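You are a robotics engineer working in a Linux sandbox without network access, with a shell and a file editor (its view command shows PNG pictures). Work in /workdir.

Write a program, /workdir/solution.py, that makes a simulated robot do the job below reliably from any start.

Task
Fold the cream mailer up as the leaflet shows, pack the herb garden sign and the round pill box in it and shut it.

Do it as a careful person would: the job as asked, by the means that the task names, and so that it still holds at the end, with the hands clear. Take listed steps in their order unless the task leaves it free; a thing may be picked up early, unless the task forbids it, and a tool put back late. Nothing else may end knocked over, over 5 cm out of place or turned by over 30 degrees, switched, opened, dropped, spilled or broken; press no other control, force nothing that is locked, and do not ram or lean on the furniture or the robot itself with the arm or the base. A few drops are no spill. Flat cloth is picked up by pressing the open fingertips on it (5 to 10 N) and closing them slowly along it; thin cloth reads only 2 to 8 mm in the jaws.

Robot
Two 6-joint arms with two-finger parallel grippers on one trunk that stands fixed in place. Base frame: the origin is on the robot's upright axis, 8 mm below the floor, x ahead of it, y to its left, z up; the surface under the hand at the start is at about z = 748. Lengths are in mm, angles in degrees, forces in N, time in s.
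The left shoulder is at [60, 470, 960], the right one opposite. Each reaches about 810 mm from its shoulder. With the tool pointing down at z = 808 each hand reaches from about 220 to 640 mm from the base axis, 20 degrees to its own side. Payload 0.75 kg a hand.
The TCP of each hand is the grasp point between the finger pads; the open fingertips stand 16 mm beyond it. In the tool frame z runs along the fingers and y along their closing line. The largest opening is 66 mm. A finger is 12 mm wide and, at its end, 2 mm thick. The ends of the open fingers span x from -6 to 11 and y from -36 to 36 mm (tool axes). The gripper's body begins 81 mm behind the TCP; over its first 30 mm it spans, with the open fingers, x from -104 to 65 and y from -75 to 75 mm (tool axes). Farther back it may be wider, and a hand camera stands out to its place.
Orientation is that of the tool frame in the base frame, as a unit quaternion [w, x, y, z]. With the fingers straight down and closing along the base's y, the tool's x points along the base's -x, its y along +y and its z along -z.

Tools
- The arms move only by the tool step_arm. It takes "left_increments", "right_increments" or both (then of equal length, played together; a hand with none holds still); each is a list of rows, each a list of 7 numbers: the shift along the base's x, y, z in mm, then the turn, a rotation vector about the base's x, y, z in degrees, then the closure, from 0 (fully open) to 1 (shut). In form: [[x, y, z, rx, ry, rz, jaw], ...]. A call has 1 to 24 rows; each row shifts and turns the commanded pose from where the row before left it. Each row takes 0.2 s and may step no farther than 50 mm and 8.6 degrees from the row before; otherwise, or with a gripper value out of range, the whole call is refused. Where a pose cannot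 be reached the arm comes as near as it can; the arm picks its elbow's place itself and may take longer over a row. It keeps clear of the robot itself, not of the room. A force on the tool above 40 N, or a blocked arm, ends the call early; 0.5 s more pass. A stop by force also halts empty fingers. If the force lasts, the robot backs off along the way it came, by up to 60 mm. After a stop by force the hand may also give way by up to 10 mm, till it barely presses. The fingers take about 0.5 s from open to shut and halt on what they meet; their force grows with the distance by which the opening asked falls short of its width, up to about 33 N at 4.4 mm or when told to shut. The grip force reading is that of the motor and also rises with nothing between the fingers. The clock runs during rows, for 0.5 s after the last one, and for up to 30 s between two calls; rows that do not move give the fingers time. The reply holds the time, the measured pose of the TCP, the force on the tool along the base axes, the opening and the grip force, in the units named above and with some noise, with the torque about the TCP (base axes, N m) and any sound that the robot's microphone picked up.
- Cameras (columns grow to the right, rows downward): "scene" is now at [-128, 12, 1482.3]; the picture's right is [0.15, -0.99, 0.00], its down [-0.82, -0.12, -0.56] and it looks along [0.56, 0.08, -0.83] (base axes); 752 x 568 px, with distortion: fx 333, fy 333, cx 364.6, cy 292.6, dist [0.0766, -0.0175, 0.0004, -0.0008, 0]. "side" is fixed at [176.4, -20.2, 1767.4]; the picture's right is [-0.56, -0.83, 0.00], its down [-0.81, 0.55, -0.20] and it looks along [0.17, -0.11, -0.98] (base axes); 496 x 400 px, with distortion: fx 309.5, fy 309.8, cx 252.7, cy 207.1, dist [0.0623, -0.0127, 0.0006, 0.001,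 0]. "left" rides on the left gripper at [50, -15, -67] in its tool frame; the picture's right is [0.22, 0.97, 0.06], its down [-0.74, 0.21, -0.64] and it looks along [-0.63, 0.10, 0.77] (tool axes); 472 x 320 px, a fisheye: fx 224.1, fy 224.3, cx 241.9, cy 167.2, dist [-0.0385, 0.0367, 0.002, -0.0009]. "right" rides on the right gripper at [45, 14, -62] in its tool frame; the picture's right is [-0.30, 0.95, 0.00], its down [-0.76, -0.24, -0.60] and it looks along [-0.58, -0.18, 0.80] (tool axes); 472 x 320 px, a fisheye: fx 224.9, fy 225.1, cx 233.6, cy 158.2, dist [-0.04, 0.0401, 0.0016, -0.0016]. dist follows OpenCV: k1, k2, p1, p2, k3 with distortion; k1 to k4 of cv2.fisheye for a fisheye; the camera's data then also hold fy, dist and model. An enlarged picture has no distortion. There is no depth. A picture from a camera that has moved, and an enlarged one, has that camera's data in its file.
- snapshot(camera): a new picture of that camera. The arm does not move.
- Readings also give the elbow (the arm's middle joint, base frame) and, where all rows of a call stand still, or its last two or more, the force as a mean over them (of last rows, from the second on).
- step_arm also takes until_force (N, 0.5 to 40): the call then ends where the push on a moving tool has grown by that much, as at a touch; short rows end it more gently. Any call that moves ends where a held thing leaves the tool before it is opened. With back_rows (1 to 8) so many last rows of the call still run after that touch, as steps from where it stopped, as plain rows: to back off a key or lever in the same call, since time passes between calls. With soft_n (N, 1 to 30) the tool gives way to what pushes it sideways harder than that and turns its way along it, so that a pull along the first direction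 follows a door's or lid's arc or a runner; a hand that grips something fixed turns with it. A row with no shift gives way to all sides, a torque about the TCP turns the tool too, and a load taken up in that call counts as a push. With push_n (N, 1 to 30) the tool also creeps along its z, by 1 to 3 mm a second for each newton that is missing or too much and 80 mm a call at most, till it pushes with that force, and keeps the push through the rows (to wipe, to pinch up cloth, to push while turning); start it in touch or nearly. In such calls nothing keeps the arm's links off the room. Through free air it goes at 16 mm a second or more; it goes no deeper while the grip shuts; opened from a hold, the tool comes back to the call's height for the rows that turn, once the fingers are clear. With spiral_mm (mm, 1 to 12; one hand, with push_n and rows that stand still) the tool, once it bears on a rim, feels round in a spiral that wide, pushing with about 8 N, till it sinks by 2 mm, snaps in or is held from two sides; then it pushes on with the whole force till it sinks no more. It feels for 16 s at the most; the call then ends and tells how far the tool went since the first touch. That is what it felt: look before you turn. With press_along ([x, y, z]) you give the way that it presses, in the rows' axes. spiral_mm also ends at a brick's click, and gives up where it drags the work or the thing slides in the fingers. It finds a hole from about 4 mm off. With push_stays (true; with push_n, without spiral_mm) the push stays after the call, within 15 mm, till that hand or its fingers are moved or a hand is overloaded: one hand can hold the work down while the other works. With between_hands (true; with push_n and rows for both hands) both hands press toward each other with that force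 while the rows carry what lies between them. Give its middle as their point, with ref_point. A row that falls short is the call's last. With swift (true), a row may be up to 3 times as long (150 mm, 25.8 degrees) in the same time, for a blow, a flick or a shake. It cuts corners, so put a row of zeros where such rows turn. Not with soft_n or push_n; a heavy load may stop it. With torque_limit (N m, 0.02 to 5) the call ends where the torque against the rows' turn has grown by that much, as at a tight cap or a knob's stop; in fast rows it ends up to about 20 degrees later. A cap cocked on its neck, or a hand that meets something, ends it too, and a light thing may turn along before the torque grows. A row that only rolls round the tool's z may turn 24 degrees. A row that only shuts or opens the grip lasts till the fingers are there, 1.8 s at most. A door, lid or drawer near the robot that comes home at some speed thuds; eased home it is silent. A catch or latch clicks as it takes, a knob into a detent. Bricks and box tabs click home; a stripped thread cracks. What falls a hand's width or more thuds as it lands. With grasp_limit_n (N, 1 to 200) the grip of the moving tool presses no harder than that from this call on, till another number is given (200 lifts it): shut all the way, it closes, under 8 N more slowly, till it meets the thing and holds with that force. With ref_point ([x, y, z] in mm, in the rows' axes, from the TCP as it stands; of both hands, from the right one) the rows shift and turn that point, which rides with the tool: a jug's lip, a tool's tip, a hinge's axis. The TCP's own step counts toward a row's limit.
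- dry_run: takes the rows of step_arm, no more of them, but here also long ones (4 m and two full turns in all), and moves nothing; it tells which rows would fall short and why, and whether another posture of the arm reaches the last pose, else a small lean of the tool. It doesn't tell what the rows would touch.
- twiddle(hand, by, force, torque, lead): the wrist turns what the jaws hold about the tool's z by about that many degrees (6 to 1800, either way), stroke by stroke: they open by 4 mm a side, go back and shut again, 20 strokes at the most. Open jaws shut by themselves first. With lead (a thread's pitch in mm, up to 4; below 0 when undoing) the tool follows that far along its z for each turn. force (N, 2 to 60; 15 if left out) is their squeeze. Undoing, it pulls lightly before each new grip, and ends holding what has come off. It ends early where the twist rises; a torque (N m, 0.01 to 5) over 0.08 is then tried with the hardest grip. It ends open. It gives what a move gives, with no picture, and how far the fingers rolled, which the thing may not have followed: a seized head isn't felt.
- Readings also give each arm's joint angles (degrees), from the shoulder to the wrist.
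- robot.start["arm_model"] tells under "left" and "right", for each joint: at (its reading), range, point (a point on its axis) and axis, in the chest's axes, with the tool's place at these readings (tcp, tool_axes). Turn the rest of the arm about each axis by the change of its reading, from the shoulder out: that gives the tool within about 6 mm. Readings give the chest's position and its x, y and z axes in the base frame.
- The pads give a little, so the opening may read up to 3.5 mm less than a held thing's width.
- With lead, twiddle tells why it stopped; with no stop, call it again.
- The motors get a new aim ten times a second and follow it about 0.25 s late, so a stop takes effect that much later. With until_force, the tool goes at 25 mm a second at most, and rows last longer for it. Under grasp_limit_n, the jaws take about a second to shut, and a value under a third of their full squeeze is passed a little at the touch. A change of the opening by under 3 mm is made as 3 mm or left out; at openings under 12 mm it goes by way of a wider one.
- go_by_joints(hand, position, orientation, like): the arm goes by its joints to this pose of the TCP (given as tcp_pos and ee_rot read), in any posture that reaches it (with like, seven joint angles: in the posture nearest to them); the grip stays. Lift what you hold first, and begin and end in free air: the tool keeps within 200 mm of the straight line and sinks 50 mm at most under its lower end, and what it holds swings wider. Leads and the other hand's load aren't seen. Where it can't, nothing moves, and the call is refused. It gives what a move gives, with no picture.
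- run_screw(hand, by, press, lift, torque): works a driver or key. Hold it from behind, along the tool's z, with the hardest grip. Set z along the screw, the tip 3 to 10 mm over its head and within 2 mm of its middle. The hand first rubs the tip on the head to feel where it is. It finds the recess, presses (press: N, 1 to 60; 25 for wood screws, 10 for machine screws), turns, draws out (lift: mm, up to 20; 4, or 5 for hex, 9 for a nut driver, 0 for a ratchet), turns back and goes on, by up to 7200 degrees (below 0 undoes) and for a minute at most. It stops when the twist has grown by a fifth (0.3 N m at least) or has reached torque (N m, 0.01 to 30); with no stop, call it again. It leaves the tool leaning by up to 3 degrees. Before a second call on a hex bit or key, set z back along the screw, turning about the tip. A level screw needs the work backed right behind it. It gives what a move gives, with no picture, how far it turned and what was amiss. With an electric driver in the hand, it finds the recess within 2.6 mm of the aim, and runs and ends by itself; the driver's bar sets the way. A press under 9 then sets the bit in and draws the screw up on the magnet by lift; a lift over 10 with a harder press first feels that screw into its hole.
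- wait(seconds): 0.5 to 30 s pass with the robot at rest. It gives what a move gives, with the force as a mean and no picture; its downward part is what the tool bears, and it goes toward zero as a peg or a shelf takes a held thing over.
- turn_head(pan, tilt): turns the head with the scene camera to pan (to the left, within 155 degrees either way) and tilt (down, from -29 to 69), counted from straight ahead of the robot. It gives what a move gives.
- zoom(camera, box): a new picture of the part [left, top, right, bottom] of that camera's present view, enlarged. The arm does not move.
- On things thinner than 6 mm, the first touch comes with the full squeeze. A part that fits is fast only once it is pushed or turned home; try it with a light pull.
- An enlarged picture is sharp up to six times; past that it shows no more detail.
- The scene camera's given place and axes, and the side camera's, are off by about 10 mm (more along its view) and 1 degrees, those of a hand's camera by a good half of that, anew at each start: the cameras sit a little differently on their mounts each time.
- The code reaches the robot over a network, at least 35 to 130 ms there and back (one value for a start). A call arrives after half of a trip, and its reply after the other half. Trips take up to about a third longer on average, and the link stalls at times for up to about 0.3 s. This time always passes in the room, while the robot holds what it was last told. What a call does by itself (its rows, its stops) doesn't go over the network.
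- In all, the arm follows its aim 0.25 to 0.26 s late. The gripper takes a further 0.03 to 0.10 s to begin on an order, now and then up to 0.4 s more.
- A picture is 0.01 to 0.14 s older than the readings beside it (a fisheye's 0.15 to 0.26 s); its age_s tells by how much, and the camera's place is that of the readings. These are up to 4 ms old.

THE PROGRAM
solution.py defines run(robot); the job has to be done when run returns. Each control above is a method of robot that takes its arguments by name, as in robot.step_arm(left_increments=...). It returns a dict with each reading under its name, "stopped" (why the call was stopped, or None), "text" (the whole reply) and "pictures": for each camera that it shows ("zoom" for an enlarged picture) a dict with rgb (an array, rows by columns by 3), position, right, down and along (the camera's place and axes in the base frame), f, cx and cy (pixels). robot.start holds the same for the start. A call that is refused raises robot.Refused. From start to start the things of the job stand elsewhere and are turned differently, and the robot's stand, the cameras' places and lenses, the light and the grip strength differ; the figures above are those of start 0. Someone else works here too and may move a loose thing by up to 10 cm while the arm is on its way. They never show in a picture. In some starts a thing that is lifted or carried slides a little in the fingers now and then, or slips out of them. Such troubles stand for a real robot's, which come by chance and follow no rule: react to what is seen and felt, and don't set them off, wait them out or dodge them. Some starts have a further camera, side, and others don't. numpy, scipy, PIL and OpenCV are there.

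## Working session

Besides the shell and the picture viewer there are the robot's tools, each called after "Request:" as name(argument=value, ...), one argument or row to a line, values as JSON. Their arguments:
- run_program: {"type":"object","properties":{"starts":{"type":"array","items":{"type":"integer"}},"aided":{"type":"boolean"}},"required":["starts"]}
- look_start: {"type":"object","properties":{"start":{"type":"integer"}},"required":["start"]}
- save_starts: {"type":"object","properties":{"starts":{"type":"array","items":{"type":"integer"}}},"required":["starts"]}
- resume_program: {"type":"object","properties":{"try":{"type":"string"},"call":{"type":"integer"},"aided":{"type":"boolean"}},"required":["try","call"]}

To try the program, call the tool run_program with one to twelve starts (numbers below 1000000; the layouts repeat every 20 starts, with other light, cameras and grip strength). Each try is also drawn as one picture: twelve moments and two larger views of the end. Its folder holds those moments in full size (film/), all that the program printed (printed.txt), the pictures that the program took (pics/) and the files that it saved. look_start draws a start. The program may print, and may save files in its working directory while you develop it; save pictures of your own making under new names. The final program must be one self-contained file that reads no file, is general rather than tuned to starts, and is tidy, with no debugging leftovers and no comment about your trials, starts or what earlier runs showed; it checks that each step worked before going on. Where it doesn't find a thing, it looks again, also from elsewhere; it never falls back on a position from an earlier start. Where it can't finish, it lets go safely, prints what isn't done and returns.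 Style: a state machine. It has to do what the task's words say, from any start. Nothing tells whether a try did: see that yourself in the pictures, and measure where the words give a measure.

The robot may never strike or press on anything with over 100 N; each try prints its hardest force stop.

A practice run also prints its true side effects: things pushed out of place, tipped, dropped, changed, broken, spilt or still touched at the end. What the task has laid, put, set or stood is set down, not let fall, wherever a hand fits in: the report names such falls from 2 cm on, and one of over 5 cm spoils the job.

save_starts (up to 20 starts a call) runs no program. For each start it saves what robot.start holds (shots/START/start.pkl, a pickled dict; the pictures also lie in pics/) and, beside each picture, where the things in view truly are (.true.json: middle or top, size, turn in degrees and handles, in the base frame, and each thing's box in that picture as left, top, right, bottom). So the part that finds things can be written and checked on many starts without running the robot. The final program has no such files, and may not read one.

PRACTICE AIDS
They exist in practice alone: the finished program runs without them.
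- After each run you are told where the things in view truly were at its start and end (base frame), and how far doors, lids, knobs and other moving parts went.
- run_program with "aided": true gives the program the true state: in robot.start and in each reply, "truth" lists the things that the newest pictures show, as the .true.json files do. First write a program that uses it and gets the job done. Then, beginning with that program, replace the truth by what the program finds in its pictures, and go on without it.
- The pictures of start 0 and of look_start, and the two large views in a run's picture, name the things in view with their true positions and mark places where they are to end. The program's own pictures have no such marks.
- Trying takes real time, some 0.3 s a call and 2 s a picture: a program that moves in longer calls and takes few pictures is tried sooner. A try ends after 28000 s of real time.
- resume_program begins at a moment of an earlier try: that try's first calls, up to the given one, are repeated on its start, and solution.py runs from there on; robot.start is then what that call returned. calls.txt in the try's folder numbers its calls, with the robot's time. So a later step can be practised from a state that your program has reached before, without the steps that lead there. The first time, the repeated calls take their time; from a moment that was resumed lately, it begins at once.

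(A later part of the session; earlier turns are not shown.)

Request:
run_program(
  starts=[224,227,230,231,232,233,234,235,236,237,238,239],
)

```text
start 224: the program ran to its end; ended at 732 s after 424 calls; force stops 0; side effects: none; picture: runs/086_start224/film.png
truly, at the start (base frame, mm): cream mailer middle [295.0, -36.0, 746.0], turned -76.0 degrees; herb garden sign middle [317.0, -338.0, 753.0], turned -151.0 degrees; cream mailer inside top [299.0, -35.0, 748.0], turned -76.0 degrees; round pill box middle [447.0, 217.0, 753.0], turned 14.0 degrees; cream mailer right inner wall middle [339.0, -217.0, 746.0], turned to 0.0 degrees (shut 90.0, open 0.0); cream mailer right wall top middle [331.0, -184.0, 746.0], turned to 0.0 degrees (shut 90.0, open 0.0); cream mailer right outer wall middle [323.0, -152.0, 746.0], turned to -0.0 degrees (shut 90.0, open 0.0); cream mailer right back ear middle [402.0, -122.0, 746.0], turned to 0.0 degrees (shut 90.0, open 0.0); cream mailer right front ear middle [240.0, -161.0, 746.0], turned to -0.0 degrees (shut 90.0, open 0.0); cream mailer right lid wing middle [482.0, -93.0, 746.0], turned to 0.0 degrees (shut 90.0, open 0.0); cream mailer left outer wall middle [267.0, 80.0, 746.0], turned to -0.0 degrees (shut 90.0, open 0.0); cream mailer left wall top middle [259.0, 113.0, 746.0], turned to 0.0 degrees (shut 90.0, open 0.0); cream mailer left back ear middle [350.0, 89.0, 746.0], turned to 0.0 degrees (shut 90.0, open 0.0); cream mailer left front ear middle [189.0, 50.0, 746.0], turned to -0.0 degrees (shut 90.0, open 0.0); cream mailer left inner wall middle [251.0, 145.0, 746.0], turned to 0.0 degrees (shut 90.0, open 0.0); cream mailer back wall middle [377.0, -16.0, 746.0],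 turned to -0.0 degrees (shut 90.0, open 0.0)
truly, at the end (base frame, mm): cream mailer middle [385.0, -20.0, 746.0], turned -91.0 degrees; herb garden sign middle [390.0, -56.0, 756.0], turned 0.0 degrees; cream mailer inside top [389.0, -20.0, 748.0], turned -91.0 degrees; cream mailer left wall top middle [387.0, 66.0, 807.0], turned to 94.9 degrees (shut 90.0, open 0.0); cream mailer right wall top middle [383.0, -105.0, 807.0], turned to 92.8 degrees (shut 90.0, open 0.0); cream mailer left outer wall middle [387.0, 69.0, 777.0], turned to 89.6 degrees (shut 90.0, open 0.0); cream mailer left front ear middle [356.0, 66.0, 776.0], turned to 89.5 degrees (shut 90.0, open 0.0); cream mailer left inner wall middle [387.0, 62.0, 777.0], turned to 85.5 degrees (shut 90.0, open 0.0); cream mailer left lid wing middle [387.0, 57.0, 783.0], turned to 92.0 degrees (shut 90.0, open 0.0); cream mailer left back ear middle [416.0, 65.0, 775.0], turned to 89.5 degrees (shut 90.0, open 0.0); cream mailer right outer wall middle [383.0, -108.0, 777.0], turned to 89.6 degrees (shut 90.0, open 0.0); cream mailer right front ear middle [352.0, -104.0, 776.0], turned to 89.5 degrees (shut 90.0, open 0.0); cream mailer right inner wall middle [383.0, -101.0, 777.0], turned to 86.5 degrees (shut 90.0, open 0.0); cream mailer right lid wing middle [384.0, -96.0, 783.0], turned to 91.4 degrees (shut 90.0, open 0.0); cream mailer right back ear middle [412.0, -105.0, 775.0], turned to 89.5 degrees (shut 90.0, open 0.0); cream mailer lid middle [385.0, -20.0, 805.0], turned to 91.3 degrees (shut 90.0, open 0.0)
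truly, parts that move: cream mailer right inner wall turns from 90 (shut) to 0 (open) degrees: 0 at the start, 0 to 109.8 on the way, 86.5 at the end; cream mailer right wall top turns from 90 (shut) to 0 (open) degrees: 0 at the start, 0 to 98.5 on the way, 92.8 at the end; cream mailer right outer wall turns from 90 (shut) to 0 (open) degrees: -0 at the start, -0 to 92.4 on the way, 89.6 at the end; cream mailer right back ear turns from 90 (shut) to 0 (open) degrees: 0 at the start, -13.9 to 167 on the way, 89.5 at the end; cream mailer right front ear turns from 90 (shut) to 0 (open) degrees: -0 at the start, -5.7 to 162.2 on the way, 89.5 at the end; cream mailer right lid wing turns from 90 (shut) to 0 (open) degrees: 0 at the start, -4.1 to 172 on the way, 91.4 at the end; cream mailer left outer wall turns from 90 (shut) to 0 (open) degrees: -0 at the start, -4.1 to 90.4 on the way, 89.6 at the end; cream mailer left wall top turns from 90 (shut) to 0 (open) degrees: 0 at the start, -0.3 to 98.7 on the way, 94.9 at the end
Could not shut the lid: the lid is not shut.
The mailer is folded, packed and shut.

start 227: the program ran to its end; ended at 707 s after 405 calls; force stops 0; side effects: none; picture: runs/086_start227/film.png
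truly, at the start (base frame, mm): cream mailer middle [231.0, -102.0, 739.0], turned -90.0 degrees; herb garden sign middle [241.0, -360.0, 745.0], turned 136.0 degrees; cream mailer inside top [235.0, -102.0, 740.0], turned -90.0 degrees; round pill box middle [318.0, 206.0, 746.0], turned 26.0 degrees; cream mailer left back ear middle [314.0, 6.0, 739.0], turned to 0.0 degrees (shut 90.0, open 0.0); cream mailer left lid wing middle [399.0, -3.0, 739.0], turned to 0.0 degrees (shut 90.0, open 0.0); cream mailer back wall middle [316.0, -102.0, 739.0], turned to -0.0 degrees (shut 90.0, open 0.0); cream mailer lid middle [399.0, -102.0, 739.0], turned to -0.0 degrees (shut 90.0, open 0.0); cream mailer left outer wall middle [231.0, 17.0, 739.0], turned to -0.0 degrees (shut 90.0, open 0.0); cream mailer right back ear middle [315.0, -211.0, 739.0], turned to 0.0 degrees (shut 90.0, open 0.0); cream mailer left wall top middle [231.0, 50.0, 739.0], turned to 0.0 degrees (shut 90.0, open 0.0); cream mailer right lid wing middle [399.0, -202.0, 739.0], turned to 0.0 degrees (shut 90.0, open 0.0); cream mailer right inner wall middle [232.0, -289.0, 739.0], turned to 0.0 degrees (shut 90.0, open 0.0); cream mailer left inner wall middle [231.0, 84.0, 739.0], turned to 0.0 degrees (shut 90.0, open 0.0); cream mailer right wall top middle [232.0, -255.0, 739.0], turned to 0.0 degrees (shut 90.0, open 0.0); cream mailer tuck flap middle [478.0, -102.0, 739.0], turned to -0.0 degrees (shut 90.0, open 0.0)
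truly, at the end (base frame, mm): cream mailer middle [386.0, -28.0, 739.0], turned -90.0 degrees; herb garden sign middle [394.0, -60.0, 748.0], turned 0.0 degrees; cream mailer inside top [390.0, -28.0, 740.0], turned -90.0 degrees; round pill box middle [389.0, 4.0, 749.0], turned -54.0 degrees; cream mailer right wall top middle [386.0, -113.0, 800.0], turned to 93.4 degrees (shut 90.0, open 0.0); cream mailer left wall top middle [385.0, 57.0, 800.0], turned to 93.5 degrees (shut 90.0, open 0.0); cream mailer right outer wall middle [386.0, -117.0, 770.0], turned to 89.6 degrees (shut 90.0, open 0.0); cream mailer right front ear middle [355.0, -113.0, 768.0], turned to 89.5 degrees (shut 90.0, open 0.0); cream mailer right inner wall middle [386.0, -110.0, 770.0], turned to 85.9 degrees (shut 90.0, open 0.0); cream mailer right lid wing middle [387.0, -105.0, 775.0], turned to 89.7 degrees (shut 90.0, open 0.0); cream mailer right back ear middle [416.0, -113.0, 768.0], turned to 89.5 degrees (shut 90.0, open 0.0); cream mailer left outer wall middle [385.0, 60.0, 770.0], turned to 89.6 degrees (shut 90.0, open 0.0); cream mailer left front ear middle [354.0, 57.0, 768.0], turned to 89.5 degrees (shut 90.0, open 0.0); cream mailer left inner wall middle [385.0, 53.0, 770.0], turned to 85.8 degrees (shut 90.0, open 0.0); cream mailer left lid wing middle [386.0, 48.0, 775.0], turned to 91.5 degrees (shut 90.0, open 0.0); cream mailer left back ear middle [415.0, 57.0, 768.0], turned to 89.5 degrees (shut 90.0, open 0.0)
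truly, parts that move: cream mailer left back ear turns from 90 (shut) to 0 (open) degrees: 0 at the start, -9.2 to 168.7 on the way, 89.5 at the end; cream mailer left lid wing turns from 90 (shut) to 0 (open) degrees: 0 at the start, 0 to 172 on the way, 91.5 at the end; cream mailer back wall turns from 90 (shut) to 0 (open) degrees: -0 at the start, -0 to 142.4 on the way, 91.2 at the end; cream mailer lid turns from 90 (shut) to 0 (open) degrees: -0 at the start, -1.7 to 91.3 on the way, 91.3 at the end; cream mailer left outer wall turns from 90 (shut) to 0 (open) degrees: -0 at the start, -3.9 to 90.4 on the way, 89.6 at the end; cream mailer right back ear turns from 90 (shut) to 0 (open) degrees: 0 at the start, -9.2 to 166.4 on the way, 89.5 at the end; cream mailer left wall top turns from 90 (shut) to 0 (open) degrees: 0 at the start, -0.3 to 98.3 on the way, 93.5 at the end; cream mailer right lid wing turns from 90 (shut) to 0 (open) degrees: 0 at the start, -0.2 to 172 on the way, 89.7 at the end
The mailer is folded, packed and shut.

start 230: the program ran to its end; ended at 731 s after 399 calls; force stops 0; side effects: none; picture: runs/086_start230/film.png
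truly, at the start (base frame, mm): cream mailer middle [336.0, -87.0, 735.0], turned -89.0 degrees; herb garden sign middle [435.0, -348.0, 742.0], turned 14.0 degrees; cream mailer inside top [340.0, -87.0, 736.0], turned -89.0 degrees; round pill box middle [302.0, 263.0, 742.0], turned -135.0 degrees; cream mailer left inner wall middle [332.0, 99.0, 735.0], turned to 0.0 degrees (shut 90.0, open 0.0); cream mailer left wall top middle [333.0, 66.0, 735.0], turned to 0.0 degrees (shut 90.0, open 0.0); cream mailer left outer wall middle [334.0, 32.0, 735.0], turned to -0.0 degrees (shut 90.0, open 0.0); cream mailer left back ear middle [417.0, 23.0, 735.0], turned to 0.0 degrees (shut 90.0, open 0.0); cream mailer left front ear middle [251.0, 20.0, 735.0], turned to -0.0 degrees (shut 90.0, open 0.0); cream mailer left lid wing middle [502.0, 16.0, 735.0], turned to 0.0 degrees (shut 90.0, open 0.0); cream mailer back wall middle [421.0, -85.0, 735.0], turned to -0.0 degrees (shut 90.0, open 0.0); cream mailer front wall middle [252.0, -89.0, 735.0], turned to 0.0 degrees (shut 90.0, open 0.0); cream mailer right inner wall middle [341.0, -273.0, 735.0], turned to 0.0 degrees (shut 90.0, open 0.0); cream mailer right wall top middle [340.0, -240.0, 735.0], turned to 0.0 degrees (shut 90.0, open 0.0); cream mailer lid middle [504.0, -83.0, 735.0], turned to -0.0 degrees (shut 90.0, open 0.0); cream mailer right outer wall middle [339.0, -206.0, 735.0], turned to -0.0 degrees (shut 90.0, open 0.0)
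truly, at the end (base frame, mm): cream mailer middle [390.0, -32.0, 735.0], turned -92.0 degrees; herb garden sign middle [396.0, -66.0, 745.0], turned 179.0 degrees; cream mailer inside top [394.0, -32.0, 736.0], turned -92.0 degrees; round pill box middle [397.0, -1.0, 745.0], turned 142.0 degrees; cream mailer right wall top middle [386.0, -117.0, 796.0], turned to 93.6 degrees (shut 90.0, open 0.0); cream mailer left wall top middle [393.0, 53.0, 796.0], turned to 92.9 degrees (shut 90.0, open 0.0); cream mailer right outer wall middle [386.0, -120.0, 766.0], turned to 89.6 degrees (shut 90.0, open 0.0); cream mailer left outer wall middle [393.0, 57.0, 766.0], turned to 89.6 degrees (shut 90.0, open 0.0); cream mailer left front ear middle [362.0, 54.0, 764.0], turned to 89.5 degrees (shut 90.0, open 0.0); cream mailer right front ear middle [356.0, -116.0, 764.0], turned to 89.5 degrees (shut 90.0, open 0.0); cream mailer right inner wall middle [386.0, -113.0, 765.0], turned to 85.8 degrees (shut 90.0, open 0.0); cream mailer right lid wing middle [387.0, -109.0, 771.0], turned to 89.7 degrees (shut 90.0, open 0.0); cream mailer right back ear middle [416.0, -118.0, 763.0], turned to 89.5 degrees (shut 90.0, open 0.0); cream mailer left inner wall middle [393.0, 49.0, 765.0], turned to 86.4 degrees (shut 90.0, open 0.0); cream mailer left lid wing middle [394.0, 44.0, 771.0], turned to 91.4 degrees (shut 90.0, open 0.0); cream mailer left back ear middle [422.0, 52.0, 763.0], turned to 89.5 degrees (shut 90.0, open 0.0)
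truly, parts that move: cream mailer left inner wall turns from 90 (shut) to 0 (open) degrees: 0 at the start, 0 to 109.6 on the way, 86.4 at the end; cream mailer left wall top turns from 90 (shut) to 0 (open) degrees: 0 at the start, -0.3 to 98.4 on the way, 92.9 at the end; cream mailer left outer wall turns from 90 (shut) to 0 (open) degrees: -0 at the start, -2.3 to 90.4 on the way, 89.6 at the end; cream mailer left back ear turns from 90 (shut) to 0 (open) degrees: 0 at the start, -9.1 to 168 on the way, 89.5 at the end; cream mailer left front ear turns from 90 (shut) to 0 (open) degrees: -0 at the start, -6.5 to 161.3 on the way, 89.5 at the end; cream mailer left lid wing turns from 90 (shut) to 0 (open) degrees: 0 at the start, 0 to 172 on the way, 91.4 at the end; cream mailer back wall turns from 90 (shut) to 0 (open) degrees: -0 at the start, -0 to 142.3 on the way, 91.2 at the end; cream mailer front wall turns from 90 (shut) to 0 (open) degrees: 0 at the start, 0 to 141.5 on the way, 89.2 at the end
The mailer is folded, packed and shut.

start 231: the program ran to its end; ended at 682 s after 393 calls; force stops 0; side effects: none; picture: runs/086_start231/film.png
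truly, at the start (base frame, mm): cream mailer middle [382.0, -139.0, 750.0], turned -119.0 degrees; herb garden sign middle [352.0, -384.0, 756.0], turned -61.0 degrees; cream mailer inside top [385.0, -141.0, 752.0], turned -119.0 degrees; round pill box middle [359.0, 175.0, 758.0], turned -25.0 degrees; cream mailer left front ear middle [362.0, -4.0, 750.0], turned to -0.0 degrees (shut 90.0, open 0.0); cream mailer left wall top middle [457.0, -6.0, 750.0], turned to 0.0 degrees (shut 90.0, open 0.0); cream mailer left inner wall middle [473.0, 23.0, 750.0], turned to 0.0 degrees (shut 90.0, open 0.0); cream mailer left outer wall middle [440.0, -35.0, 750.0], turned to -0.0 degrees (shut 90.0, open 0.0); cream mailer front wall middle [308.0, -98.0, 750.0], turned to 0.0 degrees (shut 90.0, open 0.0); cream mailer right inner wall middle [291.0, -301.0, 750.0], turned to 0.0 degrees (shut 90.0, open 0.0); cream mailer right wall top middle [307.0, -272.0, 750.0], turned to 0.0 degrees (shut 90.0, open 0.0); cream mailer right back ear middle [401.0, -274.0, 750.0], turned to 0.0 degrees (shut 90.0, open 0.0); cream mailer left back ear middle [508.0, -85.0, 750.0], turned to 0.0 degrees (shut 90.0, open 0.0); cream mailer right outer wall middle [324.0, -243.0, 750.0], turned to -0.0 degrees (shut 90.0, open 0.0); cream mailer right lid wing middle [480.0, -308.0, 750.0], turned to 0.0 degrees (shut 90.0, open 0.0); cream mailer right front ear middle [256.0, -193.0, 750.0], turned to -0.0 degrees (shut 90.0, open 0.0)
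truly, at the end (base frame, mm): cream mailer middle [396.0, -28.0, 750.0], turned -89.0 degrees; herb garden sign middle [400.0, -60.0, 759.0], turned 2.0 degrees; cream mailer inside top [400.0, -28.0, 752.0], turned -89.0 degrees; round pill box middle [401.0, 4.0, 761.0], turned -125.0 degrees; cream mailer right wall top middle [397.0, -113.0, 811.0], turned to 93.6 degrees (shut 90.0, open 0.0); cream mailer left wall top middle [395.0, 57.0, 811.0], turned to 93.6 degrees (shut 90.0, open 0.0); cream mailer right outer wall middle [397.0, -117.0, 781.0], turned to 89.6 degrees (shut 90.0, open 0.0); cream mailer right front ear middle [367.0, -114.0, 780.0], turned to 89.5 degrees (shut 90.0, open 0.0); cream mailer right inner wall middle [397.0, -109.0, 781.0], turned to 85.7 degrees (shut 90.0, open 0.0); cream mailer right lid wing middle [398.0, -105.0, 787.0], turned to 91.1 degrees (shut 90.0, open 0.0); cream mailer right back ear middle [427.0, -113.0, 779.0], turned to 89.5 degrees (shut 90.0, open 0.0); cream mailer left outer wall middle [395.0, 60.0, 781.0], turned to 89.6 degrees (shut 90.0, open 0.0); cream mailer left front ear middle [364.0, 56.0, 780.0], turned to 89.5 degrees (shut 90.0, open 0.0); cream mailer left inner wall middle [395.0, 53.0, 781.0], turned to 85.7 degrees (shut 90.0, open 0.0); cream mailer left lid wing middle [396.0, 48.0, 787.0], turned to 91.3 degrees (shut 90.0, open 0.0); cream mailer left back ear middle [424.0, 57.0, 779.0], turned to 89.5 degrees (shut 90.0, open 0.0)
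truly, parts that move: cream mailer left front ear turns from 90 (shut) to 0 (open) degrees: -0 at the start, -5.6 to 161.2 on the way, 89.5 at the end; cream mailer left wall top turns from 90 (shut) to 0 (open) degrees: 0 at the start, -0.3 to 98.6 on the way, 93.6 at the end; cream mailer left inner wall turns from 90 (shut) to 0 (open) degrees: 0 at the start, 0 to 109.6 on the way, 85.7 at the end; cream mailer left outer wall turns from 90 (shut) to 0 (open) degrees: -0 at the start, -5.2 to 90.5 on the way, 89.6 at the end; cream mailer front wall turns from 90 (shut) to 0 (open) degrees: 0 at the start, 0 to 140.9 on the way, 89.2 at the end; cream mailer right inner wall turns from 90 (shut) to 0 (open) degrees: 0 at the start, 0 to 108.3 on the way, 85.7 at the end; cream mailer right wall top turns from 90 (shut) to 0 (open) degrees: 0 at the start, 0 to 98.7 on the way, 93.6 at the end; cream mailer right back ear turns from 90 (shut) to 0 (open) degrees: 0 at the start, -9.2 to 167.9 on the way, 89.5 at the end
The mailer is folded, packed and shut.

start 232: the program ran to its end; ended at 666 s after 377 calls; force stops 0; side effects: none; picture: runs/086_start232/film.png
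truly, at the start (base frame, mm): cream mailer middle [308.0, -34.0, 735.0], turned -93.0 degrees; herb garden sign middle [308.0, -362.0, 741.0], turned -67.0 degrees; cream mailer inside top [312.0, -35.0, 737.0], turned -93.0 degrees; round pill box middle [340.0, 257.0, 742.0], turned 104.0 degrees; cream mailer left outer wall middle [313.0, 84.0, 735.0], turned to -0.0 degrees (shut 90.0, open 0.0); cream mailer left wall top middle [315.0, 118.0, 735.0], turned to 0.0 degrees (shut 90.0, open 0.0); cream mailer left inner wall middle [316.0, 151.0, 735.0], turned to 0.0 degrees (shut 90.0, open 0.0); cream mailer left back ear middle [396.0, 70.0, 735.0], turned to 0.0 degrees (shut 90.0, open 0.0); cream mailer right back ear middle [386.0, -147.0, 735.0], turned to 0.0 degrees (shut 90.0, open 0.0); cream mailer right wall top middle [301.0, -187.0, 735.0], turned to 0.0 degrees (shut 90.0, open 0.0); cream mailer right inner wall middle [300.0, -220.0, 735.0], turned to 0.0 degrees (shut 90.0, open 0.0); cream mailer right outer wall middle [303.0, -153.0, 735.0], turned to -0.0 degrees (shut 90.0, open 0.0); cream mailer left front ear middle [230.0, 78.0, 735.0], turned to -0.0 degrees (shut 90.0, open 0.0); cream mailer right lid wing middle [471.0, -141.0, 735.0], turned to 0.0 degrees (shut 90.0, open 0.0); cream mailer back wall middle [393.0, -38.0, 735.0], turned to -0.0 degrees (shut 90.0, open 0.0); cream mailer left lid wing middle [480.0, 57.0, 735.0], turned to 0.0 degrees (shut 90.0, open 0.0)
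truly, at the end (base frame, mm): cream mailer middle [392.0, -31.0, 735.0], turned -91.0 degrees; herb garden sign middle [397.0, -63.0, 744.0], turned 0.0 degrees; cream mailer inside top [396.0, -31.0, 737.0], turned -91.0 degrees; round pill box middle [397.0, -1.0, 745.0], turned 22.0 degrees; cream mailer right wall top middle [391.0, -116.0, 796.0], turned to 93.1 degrees (shut 90.0, open 0.0); cream mailer right outer wall middle [391.0, -120.0, 766.0], turned to 89.6 degrees (shut 90.0, open 0.0); cream mailer left wall top middle [394.0, 54.0, 796.0], turned to 93.1 degrees (shut 90.0, open 0.0); cream mailer right front ear middle [360.0, -116.0, 765.0], turned to 89.5 degrees (shut 90.0, open 0.0); cream mailer right inner wall middle [391.0, -113.0, 766.0], turned to 86.3 degrees (shut 90.0, open 0.0); cream mailer right lid wing middle [392.0, -108.0, 771.0], turned to 91.3 degrees (shut 90.0, open 0.0); cream mailer right back ear middle [420.0, -117.0, 764.0], turned to 89.5 degrees (shut 90.0, open 0.0); cream mailer left outer wall middle [394.0, 57.0, 766.0], turned to 89.6 degrees (shut 90.0, open 0.0); cream mailer left front ear middle [363.0, 54.0, 765.0], turned to 89.5 degrees (shut 90.0, open 0.0); cream mailer left inner wall middle [394.0, 50.0, 766.0], turned to 86.2 degrees (shut 90.0, open 0.0); cream mailer left lid wing middle [395.0, 45.0, 771.0], turned to 91.6 degrees (shut 90.0, open 0.0); cream mailer left back ear middle [423.0, 53.0, 764.0], turned to 89.5 degrees (shut 90.0, open 0.0)
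truly, parts that move: cream mailer left outer wall turns from 90 (shut) to 0 (open) degrees: -0 at the start, -2 to 90.4 on the way, 89.6 at the end; cream mailer left wall top turns from 90 (shut) to 0 (open) degrees: 0 at the start, -0.3 to 98.9 on the way, 93.1 at the end; cream mailer left inner wall turns from 90 (shut) to 0 (open) degrees: 0 at the start, 0 to 109.4 on the way, 86.2 at the end; cream mailer left back ear turns from 90 (shut) to 0 (open) degrees: 0 at the start, -9.6 to 171.4 on the way, 89.5 at the end; cream mailer right back ear turns from 90 (shut) to 0 (open) degrees: 0 at the start, -9.5 to 166.1 on the way, 89.5 at the end; cream mailer right wall top turns from 90 (shut) to 0 (open) degrees: 0 at the start, 0 to 98.1 on the way, 93.1 at the end; cream mailer right inner wall turns from 90 (shut) to 0 (open) degrees: 0 at the start, 0 to 109.7 on the way, 86.3 at the end; cream mailer right outer wall turns from 90 (shut) to 0 (open) degrees: -0 at the start, -0 to 94.2 on the way, 89.6 at the end
The mailer is folded, packed and shut.

start 233: the program ran to its end; ended at 737 s after 399 calls; force stops 0; side effects: none; picture: runs/086_start233/film.png
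truly, at the start (base frame, mm): cream mailer middle [275.0, 88.0, 733.0], turned -101.0 degrees; herb garden sign middle [244.0, -260.0, 739.0], turned -37.0 degrees; cream mailer inside top [278.0, 87.0, 735.0], turned -101.0 degrees; round pill box middle [378.0, 342.0, 740.0], turned 65.0 degrees; cream mailer right back ear middle [336.0, -35.0, 733.0], turned to 0.0 degrees (shut 90.0, open 0.0); cream mailer right lid wing middle [421.0, -41.0, 733.0], turned to 0.0 degrees (shut 90.0, open 0.0); cream mailer right wall top middle [246.0, -63.0, 733.0], turned to 0.0 degrees (shut 90.0, open 0.0); cream mailer right outer wall middle [253.0, -29.0, 733.0], turned to -0.0 degrees (shut 90.0, open 0.0); cream mailer right inner wall middle [240.0, -95.0, 733.0], turned to 0.0 degrees (shut 90.0, open 0.0); cream mailer back wall middle [358.0, 72.0, 733.0], turned to -0.0 degrees (shut 90.0, open 0.0); cream mailer lid middle [439.0, 57.0, 733.0], turned to -0.0 degrees (shut 90.0, open 0.0); cream mailer right front ear middle [173.0, -4.0, 733.0], turned to -0.0 degrees (shut 90.0, open 0.0); cream mailer left back ear middle [376.0, 179.0, 733.0], turned to 0.0 degrees (shut 90.0, open 0.0); cream mailer tuck flap middle [517.0, 42.0, 733.0], turned to -0.0 degrees (shut 90.0, open 0.0); cream mailer left wall top middle [303.0, 238.0, 733.0], turned to 0.0 degrees (shut 90.0, open 0.0); cream mailer left outer wall middle [296.0, 205.0, 733.0], turned to -0.0 degrees (shut 90.0, open 0.0)
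truly, at the end (base frame, mm): cream mailer middle [389.0, -26.0, 733.0], turned -90.0 degrees; herb garden sign middle [399.0, -58.0, 742.0], turned -179.0 degrees; round pill box middle [395.0, 5.0, 743.0], turned -17.0 degrees; cream mailer right wall top middle [390.0, -112.0, 794.0], turned to 93.6 degrees (shut 90.0, open 0.0); cream mailer left wall top middle [389.0, 59.0, 794.0], turned to 93.7 degrees (shut 90.0, open 0.0); cream mailer right outer wall middle [390.0, -115.0, 764.0], turned to 89.6 degrees (shut 90.0, open 0.0); cream mailer right front ear middle [359.0, -112.0, 763.0], turned to 89.5 degrees (shut 90.0, open 0.0); cream mailer left outer wall middle [389.0, 62.0, 764.0], turned to 89.6 degrees (shut 90.0, open 0.0); cream mailer right inner wall middle [390.0, -108.0, 764.0], turned to 85.7 degrees (shut 90.0, open 0.0); cream mailer right lid wing middle [391.0, -102.0, 769.0], turned to 92.8 degrees (shut 90.0, open 0.0); cream mailer right back ear middle [419.0, -111.0, 762.0], turned to 89.5 degrees (shut 90.0, open 0.0); cream mailer left front ear middle [359.0, 59.0, 763.0], turned to 89.5 degrees (shut 90.0, open 0.0); cream mailer left inner wall middle [389.0, 55.0, 764.0], turned to 85.6 degrees (shut 90.0, open 0.0); cream mailer left lid wing middle [390.0, 50.0, 769.0], turned to 91.5 degrees (shut 90.0, open 0.0); cream mailer left back ear middle [419.0, 59.0, 762.0], turned to 89.5 degrees (shut 90.0, open 0.0); cream mailer lid middle [390.0, -26.0, 792.0], turned to 91.3 degrees (shut 90.0, open 0.0)
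truly, parts that move: cream mailer right back ear turns from 90 (shut) to 0 (open) degrees: 0 at the start, -10.5 to 167.3 on the way, 89.5 at the end; cream mailer right lid wing turns from 90 (shut) to 0 (open) degrees: 0 at the start, -0.6 to 172 on the way, 92.8 at the end; cream mailer right wall top turns from 90 (shut) to 0 (open) degrees: 0 at the start, -0.1 to 98.3 on the way, 93.6 at the end; cream mailer right outer wall turns from 90 (shut) to 0 (open) degrees: -0 at the start, -0 to 94 on the way, 89.6 at the end; cream mailer right inner wall turns from 90 (shut) to 0 (open) degrees: 0 at the start, 0 to 109 on the way, 85.7 at the end; cream mailer back wall turns from 90 (shut) to 0 (open) degrees: -0 at the start, -0 to 142.9 on the way, 91.2 at the end; cream mailer lid turns from 90 (shut) to 0 (open) degrees: -0 at the start, -2.7 to 91.3 on the way, 91.3 at the end; cream mailer right front ear turns from 90 (shut) to 0 (open) degrees: -0 at the start, -7.7 to 163.6 on the way, 89.5 at the end
The mailer is folded, packed and shut.

start 234: the program ran to its end; ended at 708 s after 407 calls; force stops 0; side effects: none; picture: runs/086_start234/film.png
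truly, at the start (base frame, mm): cream mailer middle [339.0, 142.0, 734.0], turned -93.0 degrees; herb garden sign middle [334.0, -219.0, 740.0], turned -175.0 degrees; cream mailer inside top [343.0, 142.0, 735.0], turned -93.0 degrees; round pill box middle [245.0, 439.0, 741.0], turned 33.0 degrees; cream mailer left inner wall middle [348.0, 328.0, 734.0], turned to 0.0 degrees (shut 90.0, open 0.0); cream mailer right wall top middle [332.0, -10.0, 734.0], turned to 0.0 degrees (shut 90.0, open 0.0); cream mailer right inner wall middle [330.0, -43.0, 734.0], turned to 0.0 degrees (shut 90.0, open 0.0); cream mailer left wall top middle [347.0, 295.0, 734.0], turned to 0.0 degrees (shut 90.0, open 0.0); cream mailer right outer wall middle [333.0, 24.0, 734.0], turned to -0.0 degrees (shut 90.0, open 0.0); cream mailer right front ear middle [251.0, 38.0, 734.0], turned to -0.0 degrees (shut 90.0, open 0.0); cream mailer left outer wall middle [345.0, 261.0, 734.0], turned to -0.0 degrees (shut 90.0, open 0.0); cream mailer left back ear middle [427.0, 247.0, 734.0], turned to 0.0 degrees (shut 90.0, open 0.0); cream mailer right back ear middle [417.0, 30.0, 734.0], turned to 0.0 degrees (shut 90.0, open 0.0); cream mailer front wall middle [255.0, 147.0, 734.0], turned to 0.0 degrees (shut 90.0, open 0.0); cream mailer left lid wing middle [512.0, 234.0, 734.0], turned to 0.0 degrees (shut 90.0, open 0.0); cream mailer left front ear middle [261.0, 255.0, 734.0], turned to -0.0 degrees (shut 90.0, open 0.0)
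truly, at the end (base frame, mm): cream mailer middle [404.0, -30.0, 734.0], turned -88.0 degrees; herb garden sign middle [410.0, -62.0, 743.0], turned 2.0 degrees; cream mailer inside top [408.0, -30.0, 735.0], turned -88.0 degrees; round pill box middle [410.0, 2.0, 744.0], turned -106.0 degrees; cream mailer right wall top middle [407.0, -115.0, 795.0], turned to 93.5 degrees (shut 90.0, open 0.0); cream mailer left wall top middle [402.0, 55.0, 795.0], turned to 92.7 degrees (shut 90.0, open 0.0); cream mailer right outer wall middle [407.0, -118.0, 765.0], turned to 89.6 degrees (shut 90.0, open 0.0); cream mailer right front ear middle [376.0, -116.0, 763.0], turned to 89.5 degrees (shut 90.0, open 0.0); cream mailer left outer wall middle [401.0, 59.0, 765.0], turned to 89.6 degrees (shut 90.0, open 0.0); cream mailer right inner wall middle [407.0, -111.0, 765.0], turned to 85.8 degrees (shut 90.0, open 0.0); cream mailer right lid wing middle [407.0, -106.0, 770.0], turned to 91.3 degrees (shut 90.0, open 0.0); cream mailer left front ear middle [371.0, 54.0, 763.0], turned to 89.5 degrees (shut 90.0, open 0.0); cream mailer right back ear middle [436.0, -114.0, 763.0], turned to 89.5 degrees (shut 90.0, open 0.0); cream mailer left inner wall middle [402.0, 51.0, 765.0], turned to 86.6 degrees (shut 90.0, open 0.0); cream mailer left lid wing middle [403.0, 47.0, 770.0], turned to 91.0 degrees (shut 90.0, open 0.0); cream mailer left back ear middle [431.0, 56.0, 763.0], turned to 89.5 degrees (shut 90.0, open 0.0)
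truly, parts that move: cream mailer left inner wall turns from 90 (shut) to 0 (open) degrees: 0 at the start, 0 to 109 on the way, 86.6 at the end; cream mailer right wall top turns from 90 (shut) to 0 (open) degrees: 0 at the start, -0.2 to 99.1 on the way, 93.5 at the end; cream mailer right inner wall turns from 90 (shut) to 0 (open) degrees: 0 at the start, 0 to 106.1 on the way, 85.8 at the end; cream mailer left wall top turns from 90 (shut) to 0 (open) degrees: 0 at the start, -0.3 to 98.6 on the way, 92.7 at the end; cream mailer right outer wall turns from 90 (shut) to 0 (open) degrees: -0 at the start, -0 to 93.3 on the way, 89.6 at the end; cream mailer right front ear turns from 90 (shut) to 0 (open) degrees: -0 at the start, -6.8 to 163.1 on the way, 89.5 at the end; cream mailer left outer wall turns from 90 (shut) to 0 (open) degrees: -0 at the start, -6.3 to 90.4 on the way, 89.6 at the end; cream mailer left back ear turns from 90 (shut) to 0 (open) degrees: 0 at the start, -9.9 to 169.8 on the way, 89.5 at the end
The mailer is folded, packed and shut.

start 235: the program ran to its end; ended at 699 s after 393 calls; force stops 0; side effects: none; picture: runs/086_start235/film.png
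truly, at the start (base frame, mm): cream mailer middle [312.0, 28.0, 737.0], turned -125.0 degrees; herb garden sign middle [345.0, -277.0, 743.0], turned -70.0 degrees; cream mailer inside top [315.0, 26.0, 739.0], turned -125.0 degrees; round pill box middle [307.0, 318.0, 744.0], turned -139.0 degrees; cream mailer right lid wing middle [393.0, -149.0, 737.0], turned to 0.0 degrees (shut 90.0, open 0.0); cream mailer right back ear middle [318.0, -108.0, 737.0], turned to 0.0 degrees (shut 90.0, open 0.0); cream mailer lid middle [450.0, -67.0, 737.0], turned to -0.0 degrees (shut 90.0, open 0.0); cream mailer back wall middle [382.0, -20.0, 737.0], turned to -0.0 degrees (shut 90.0, open 0.0); cream mailer tuck flap middle [515.0, -113.0, 737.0], turned to -0.0 degrees (shut 90.0, open 0.0); cream mailer right outer wall middle [244.0, -70.0, 737.0], turned to -0.0 degrees (shut 90.0, open 0.0); cream mailer right wall top middle [225.0, -97.0, 737.0], turned to 0.0 degrees (shut 90.0, open 0.0); cream mailer right inner wall middle [206.0, -125.0, 737.0], turned to 0.0 degrees (shut 90.0, open 0.0); cream mailer left front ear middle [306.0, 165.0, 737.0], turned to -0.0 degrees (shut 90.0, open 0.0); cream mailer left lid wing middle [507.0, 14.0, 737.0], turned to 0.0 degrees (shut 90.0, open 0.0); cream mailer left outer wall middle [380.0, 126.0, 737.0], turned to -0.0 degrees (shut 90.0, open 0.0); cream mailer left wall top middle [399.0, 154.0, 737.0], turned to 0.0 degrees (shut 90.0, open 0.0)
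truly, at the end (base frame, mm): cream mailer middle [395.0, -26.0, 737.0], turned -89.0 degrees; herb garden sign middle [402.0, -57.0, 746.0], turned 2.0 degrees; cream mailer inside top [399.0, -26.0, 739.0], turned -89.0 degrees; round pill box middle [399.0, 4.0, 747.0], turned 141.0 degrees; cream mailer right wall top middle [397.0, -111.0, 798.0], turned to 93.6 degrees (shut 90.0, open 0.0); cream mailer left wall top middle [392.0, 59.0, 798.0], turned to 93.1 degrees (shut 90.0, open 0.0); cream mailer right outer wall middle [397.0, -114.0, 768.0], turned to 89.6 degrees (shut 90.0, open 0.0); cream mailer right front ear middle [366.0, -112.0, 767.0], turned to 89.5 degrees (shut 90.0, open 0.0); cream mailer left outer wall middle [392.0, 63.0, 768.0], turned to 89.6 degrees (shut 90.0, open 0.0); cream mailer right inner wall middle [397.0, -107.0, 768.0], turned to 85.7 degrees (shut 90.0, open 0.0); cream mailer right lid wing middle [397.0, -103.0, 773.0], turned to 89.7 degrees (shut 90.0, open 0.0); cream mailer right back ear middle [426.0, -110.0, 766.0], turned to 89.5 degrees (shut 90.0, open 0.0); cream mailer left front ear middle [362.0, 58.0, 767.0], turned to 89.5 degrees (shut 90.0, open 0.0); cream mailer left inner wall middle [393.0, 56.0, 768.0], turned to 86.2 degrees (shut 90.0, open 0.0); cream mailer left lid wing middle [394.0, 51.0, 773.0], turned to 91.4 degrees (shut 90.0, open 0.0); cream mailer left back ear middle [422.0, 60.0, 766.0], turned to 89.5 degrees (shut 90.0, open 0.0)
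truly, parts that move: cream mailer right lid wing turns from 90 (shut) to 0 (open) degrees: 0 at the start, -2.4 to 171.7 on the way, 89.7 at the end; cream mailer right back ear turns from 90 (shut) to 0 (open) degrees: 0 at the start, -9.8 to 166 on the way, 89.5 at the end; cream mailer lid turns from 90 (shut) to 0 (open) degrees: -0 at the start, -2 to 91.3 on the way, 91.3 at the end; cream mailer back wall turns from 90 (shut) to 0 (open) degrees: -0 at the start, -0 to 142.7 on the way, 91.2 at the end; cream mailer tuck flap turns from 90 (shut) to 0 (open) degrees: -0 at the start, -0 to 121 on the way, 88.3 at the end; cream mailer right outer wall turns from 90 (shut) to 0 (open) degrees: -0 at the start, -0 to 94.8 on the way, 89.6 at the end; cream mailer right wall top turns from 90 (shut) to 0 (open) degrees: 0 at the start, 0 to 98.9 on the way, 93.6 at the end; cream mailer right inner wall turns from 90 (shut) to 0 (open) degrees: 0 at the start, 0 to 108.8 on the way, 85.7 at the end
The mailer is folded, packed and shut.

start 236: the program ran to its end; ended at 688 s after 399 calls; force stops 0; side effects: none; picture: runs/086_start236/film.png
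truly, at the start (base frame, mm): cream mailer middle [374.0, 13.0, 750.0], turned -116.0 degrees; herb garden sign middle [459.0, -272.0, 757.0], turned -152.0 degrees; cream mailer inside top [377.0, 11.0, 752.0], turned -116.0 degrees; round pill box middle [418.0, 285.0, 758.0], turned 3.0 degrees; cream mailer right outer wall middle [322.0, -95.0, 750.0], turned to -0.0 degrees (shut 90.0, open 0.0); cream mailer right wall top middle [308.0, -125.0, 750.0], turned to 0.0 degrees (shut 90.0, open 0.0); cream mailer right inner wall middle [293.0, -155.0, 750.0], turned to 0.0 degrees (shut 90.0, open 0.0); cream mailer right back ear middle [402.0, -121.0, 750.0], turned to 0.0 degrees (shut 90.0, open 0.0); cream mailer right front ear middle [252.0, -50.0, 750.0], turned to -0.0 degrees (shut 90.0, open 0.0); cream mailer left front ear middle [345.0, 147.0, 750.0], turned to -0.0 degrees (shut 90.0, open 0.0); cream mailer front wall middle [298.0, 49.0, 750.0], turned to 0.0 degrees (shut 90.0, open 0.0); cream mailer right lid wing middle [482.0, -149.0, 750.0], turned to 0.0 degrees (shut 90.0, open 0.0); cream mailer back wall middle [450.0, -24.0, 750.0], turned to -0.0 degrees (shut 90.0, open 0.0); cream mailer left outer wall middle [425.0, 120.0, 750.0], turned to -0.0 degrees (shut 90.0, open 0.0); cream mailer left wall top middle [439.0, 151.0, 750.0], turned to 0.0 degrees (shut 90.0, open 0.0); cream mailer left inner wall middle [454.0, 181.0, 750.0], turned to 0.0 degrees (shut 90.0, open 0.0)
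truly, at the end (base frame, mm): cream mailer middle [402.0, -27.0, 750.0], turned -88.0 degrees; herb garden sign middle [406.0, -57.0, 760.0], turned 2.0 degrees; cream mailer inside top [406.0, -27.0, 752.0], turned -88.0 degrees; round pill box middle [402.0, 4.0, 761.0], turned -78.0 degrees; cream mailer right wall top middle [405.0, -113.0, 811.0], turned to 93.3 degrees (shut 90.0, open 0.0); cream mailer left wall top middle [399.0, 58.0, 811.0], turned to 94.9 degrees (shut 90.0, open 0.0); cream mailer right outer wall middle [405.0, -116.0, 781.0], turned to 89.6 degrees (shut 90.0, open 0.0); cream mailer right front ear middle [374.0, -114.0, 780.0], turned to 89.5 degrees (shut 90.0, open 0.0); cream mailer right inner wall middle [405.0, -109.0, 781.0], turned to 86.0 degrees (shut 90.0, open 0.0); cream mailer right lid wing middle [406.0, -104.0, 787.0], turned to 91.6 degrees (shut 90.0, open 0.0); cream mailer left outer wall middle [399.0, 61.0, 781.0], turned to 89.6 degrees (shut 90.0, open 0.0); cream mailer right back ear middle [434.0, -112.0, 779.0], turned to 89.5 degrees (shut 90.0, open 0.0); cream mailer left front ear middle [368.0, 57.0, 780.0], turned to 89.5 degrees (shut 90.0, open 0.0); cream mailer left inner wall middle [399.0, 54.0, 781.0], turned to 85.4 degrees (shut 90.0, open 0.0); cream mailer left lid wing middle [400.0, 49.0, 787.0], turned to 91.9 degrees (shut 90.0, open 0.0); cream mailer left back ear middle [429.0, 59.0, 779.0], turned to 89.5 degrees (shut 90.0, open 0.0)
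truly, parts that move: cream mailer right outer wall turns from 90 (shut) to 0 (open) degrees: -0 at the start, -0.5 to 95.1 on the way, 89.6 at the end; cream mailer right wall top turns from 90 (shut) to 0 (open) degrees: 0 at the start, 0 to 98.1 on the way, 93.3 at the end; cream mailer right inner wall turns from 90 (shut) to 0 (open) degrees: 0 at the start, -0.1 to 107.1 on the way, 86 at the end; cream mailer right back ear turns from 90 (shut) to 0 (open) degrees: 0 at the start, -9.6 to 171 on the way, 89.5 at the end; cream mailer right front ear turns from 90 (shut) to 0 (open) degrees: -0 at the start, -6 to 162.4 on the way, 89.5 at the end; cream mailer left front ear turns from 90 (shut) to 0 (open) degrees: -0 at the start, -6 to 162 on the way, 89.5 at the end; cream mailer front wall turns from 90 (shut) to 0 (open) degrees: 0 at the start, 0 to 141.3 on the way, 89.2 at the end; cream mailer right lid wing turns from 90 (shut) to 0 (open) degrees: 0 at the start, -1.2 to 172 on the way, 91.6 at the end
The mailer is folded, packed and shut.

start 237: the program ran to its end; ended at 667 s after 386 calls; force stops 0; side effects: none; picture: runs/086_start237/film.png
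truly, at the start (base frame, mm): cream mailer middle [383.0, -79.0, 746.0], turned -110.0 degrees; herb garden sign middle [389.0, 247.0, 753.0], turned 40.0 degrees; cream mailer inside top [387.0, -80.0, 748.0], turned -110.0 degrees; round pill box middle [481.0, -340.0, 753.0], turned -87.0 degrees; cream mailer left front ear middle [344.0, 52.0, 746.0], turned to -0.0 degrees (shut 90.0, open 0.0); cream mailer left wall top middle [437.0, 64.0, 746.0], turned to 0.0 degrees (shut 90.0, open 0.0); cream mailer left outer wall middle [425.0, 33.0, 746.0], turned to -0.0 degrees (shut 90.0, open 0.0); cream mailer left inner wall middle [449.0, 96.0, 746.0], turned to 0.0 degrees (shut 90.0, open 0.0); cream mailer front wall middle [305.0, -49.0, 746.0], turned to 0.0 degrees (shut 90.0, open 0.0); cream mailer left back ear middle [499.0, -6.0, 746.0], turned to 0.0 degrees (shut 90.0, open 0.0); cream mailer right inner wall middle [318.0, -253.0, 746.0], turned to 0.0 degrees (shut 90.0, open 0.0); cream mailer right wall top middle [330.0, -222.0, 746.0], turned to 0.0 degrees (shut 90.0, open 0.0); cream mailer right back ear middle [423.0, -210.0, 746.0], turned to 0.0 degrees (shut 90.0, open 0.0); cream mailer right outer wall middle [342.0, -190.0, 746.0], turned to -0.0 degrees (shut 90.0, open 0.0); cream mailer right lid wing middle [506.0, -231.0, 746.0], turned to 0.0 degrees (shut 90.0, open 0.0); cream mailer back wall middle [463.0, -108.0, 746.0], turned to -0.0 degrees (shut 90.0, open 0.0)
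truly, at the end (base frame, mm): cream mailer middle [405.0, -37.0, 746.0], turned -89.0 degrees; herb garden sign middle [411.0, -5.0, 756.0], turned 1.0 degrees; cream mailer inside top [409.0, -37.0, 748.0], turned -89.0 degrees; round pill box middle [411.0, -66.0, 756.0], turned -8.0 degrees; cream mailer right wall top middle [406.0, -123.0, 807.0], turned to 93.2 degrees (shut 90.0, open 0.0); cream mailer right outer wall middle [406.0, -126.0, 777.0], turned to 89.6 degrees (shut 90.0, open 0.0); cream mailer right front ear middle [376.0, -123.0, 776.0], turned to 89.5 degrees (shut 90.0, open 0.0); cream mailer left wall top middle [404.0, 48.0, 807.0], turned to 93.3 degrees (shut 90.0, open 0.0); cream mailer right inner wall middle [406.0, -119.0, 777.0], turned to 86.2 degrees (shut 90.0, open 0.0); cream mailer right lid wing middle [407.0, -115.0, 782.0], turned to 89.3 degrees (shut 90.0, open 0.0); cream mailer right back ear middle [436.0, -122.0, 775.0], turned to 89.5 degrees (shut 90.0, open 0.0); cream mailer left outer wall middle [404.0, 51.0, 777.0], turned to 89.6 degrees (shut 90.0, open 0.0); cream mailer left front ear middle [373.0, 47.0, 776.0], turned to 89.5 degrees (shut 90.0, open 0.0); cream mailer left inner wall middle [404.0, 44.0, 777.0], turned to 86.0 degrees (shut 90.0, open 0.0); cream mailer left lid wing middle [405.0, 39.0, 783.0], turned to 90.9 degrees (shut 90.0, open 0.0); cream mailer left back ear middle [433.0, 48.0, 775.0], turned to 89.5 degrees (shut 90.0, open 0.0)
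truly, parts that move: cream mailer left front ear turns from 90 (shut) to 0 (open) degrees: -0 at the start, -4.3 to 164 on the way, 89.5 at the end; cream mailer left wall top turns from 90 (shut) to 0 (open) degrees: 0 at the start, -0.3 to 99.1 on the way, 93.3 at the end; cream mailer left outer wall turns from 90 (shut) to 0 (open) degrees: -0 at the start, -4.3 to 90.4 on the way, 89.6 at the end; cream mailer left inner wall turns from 90 (shut) to 0 (open) degrees: 0 at the start, 0 to 109.4 on the way, 86 at the end; cream mailer front wall turns from 90 (shut) to 0 (open) degrees: 0 at the start, 0 to 139.9 on the way, 89.2 at the end; cream mailer left back ear turns from 90 (shut) to 0 (open) degrees: 0 at the start, -9.7 to 169.7 on the way, 89.5 at the end; cream mailer right inner wall turns from 90 (shut) to 0 (open) degrees: 0 at the start, 0 to 107.5 on the way, 86.2 at the end; cream mailer right wall top turns from 90 (shut) to 0 (open) degrees: 0 at the start, 0 to 98 on the way, 93.2 at the end
The mailer is folded, packed and shut.

start 238: the program ran to its end; ended at 695 s after 392 calls; force stops 0; side effects: none; picture: runs/086_start238/film.png
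truly, at the start (base frame, mm): cream mailer middle [324.0, 131.0, 735.0], turned -40.0 degrees; herb garden sign middle [312.0, -209.0, 742.0], turned 13.0 degrees; cream mailer inside top [326.0, 134.0, 736.0], turned -40.0 degrees; round pill box middle [326.0, 382.0, 742.0], turned -167.0 degrees; cream mailer right front ear middle [354.0, -2.0, 735.0], turned to -0.0 degrees (shut 90.0, open 0.0); cream mailer right outer wall middle [415.0, 55.0, 735.0], turned to -0.0 degrees (shut 90.0, open 0.0); cream mailer right wall top middle [441.0, 33.0, 735.0], turned to 0.0 degrees (shut 90.0, open 0.0); cream mailer front wall middle [270.0, 66.0, 735.0], turned to 0.0 degrees (shut 90.0, open 0.0); cream mailer right inner wall middle [467.0, 12.0, 735.0], turned to 0.0 degrees (shut 90.0, open 0.0); cream mailer lid middle [431.0, 260.0, 735.0], turned to -0.0 degrees (shut 90.0, open 0.0); cream mailer left lid wing middle [355.0, 324.0, 735.0], turned to 0.0 degrees (shut 90.0, open 0.0); cream mailer tuck flap middle [481.0, 321.0, 735.0], turned to -0.0 degrees (shut 90.0, open 0.0); cream mailer right back ear middle [460.0, 125.0, 735.0], turned to 0.0 degrees (shut 90.0, open 0.0); cream mailer back wall middle [378.0, 196.0, 735.0], turned to -0.0 degrees (shut 90.0, open 0.0); cream mailer left back ear middle [293.0, 265.0, 735.0], turned to 0.0 degrees (shut 90.0, open 0.0); cream mailer right lid wing middle [507.0, 196.0, 735.0], turned to 0.0 degrees (shut 90.0, open 0.0)
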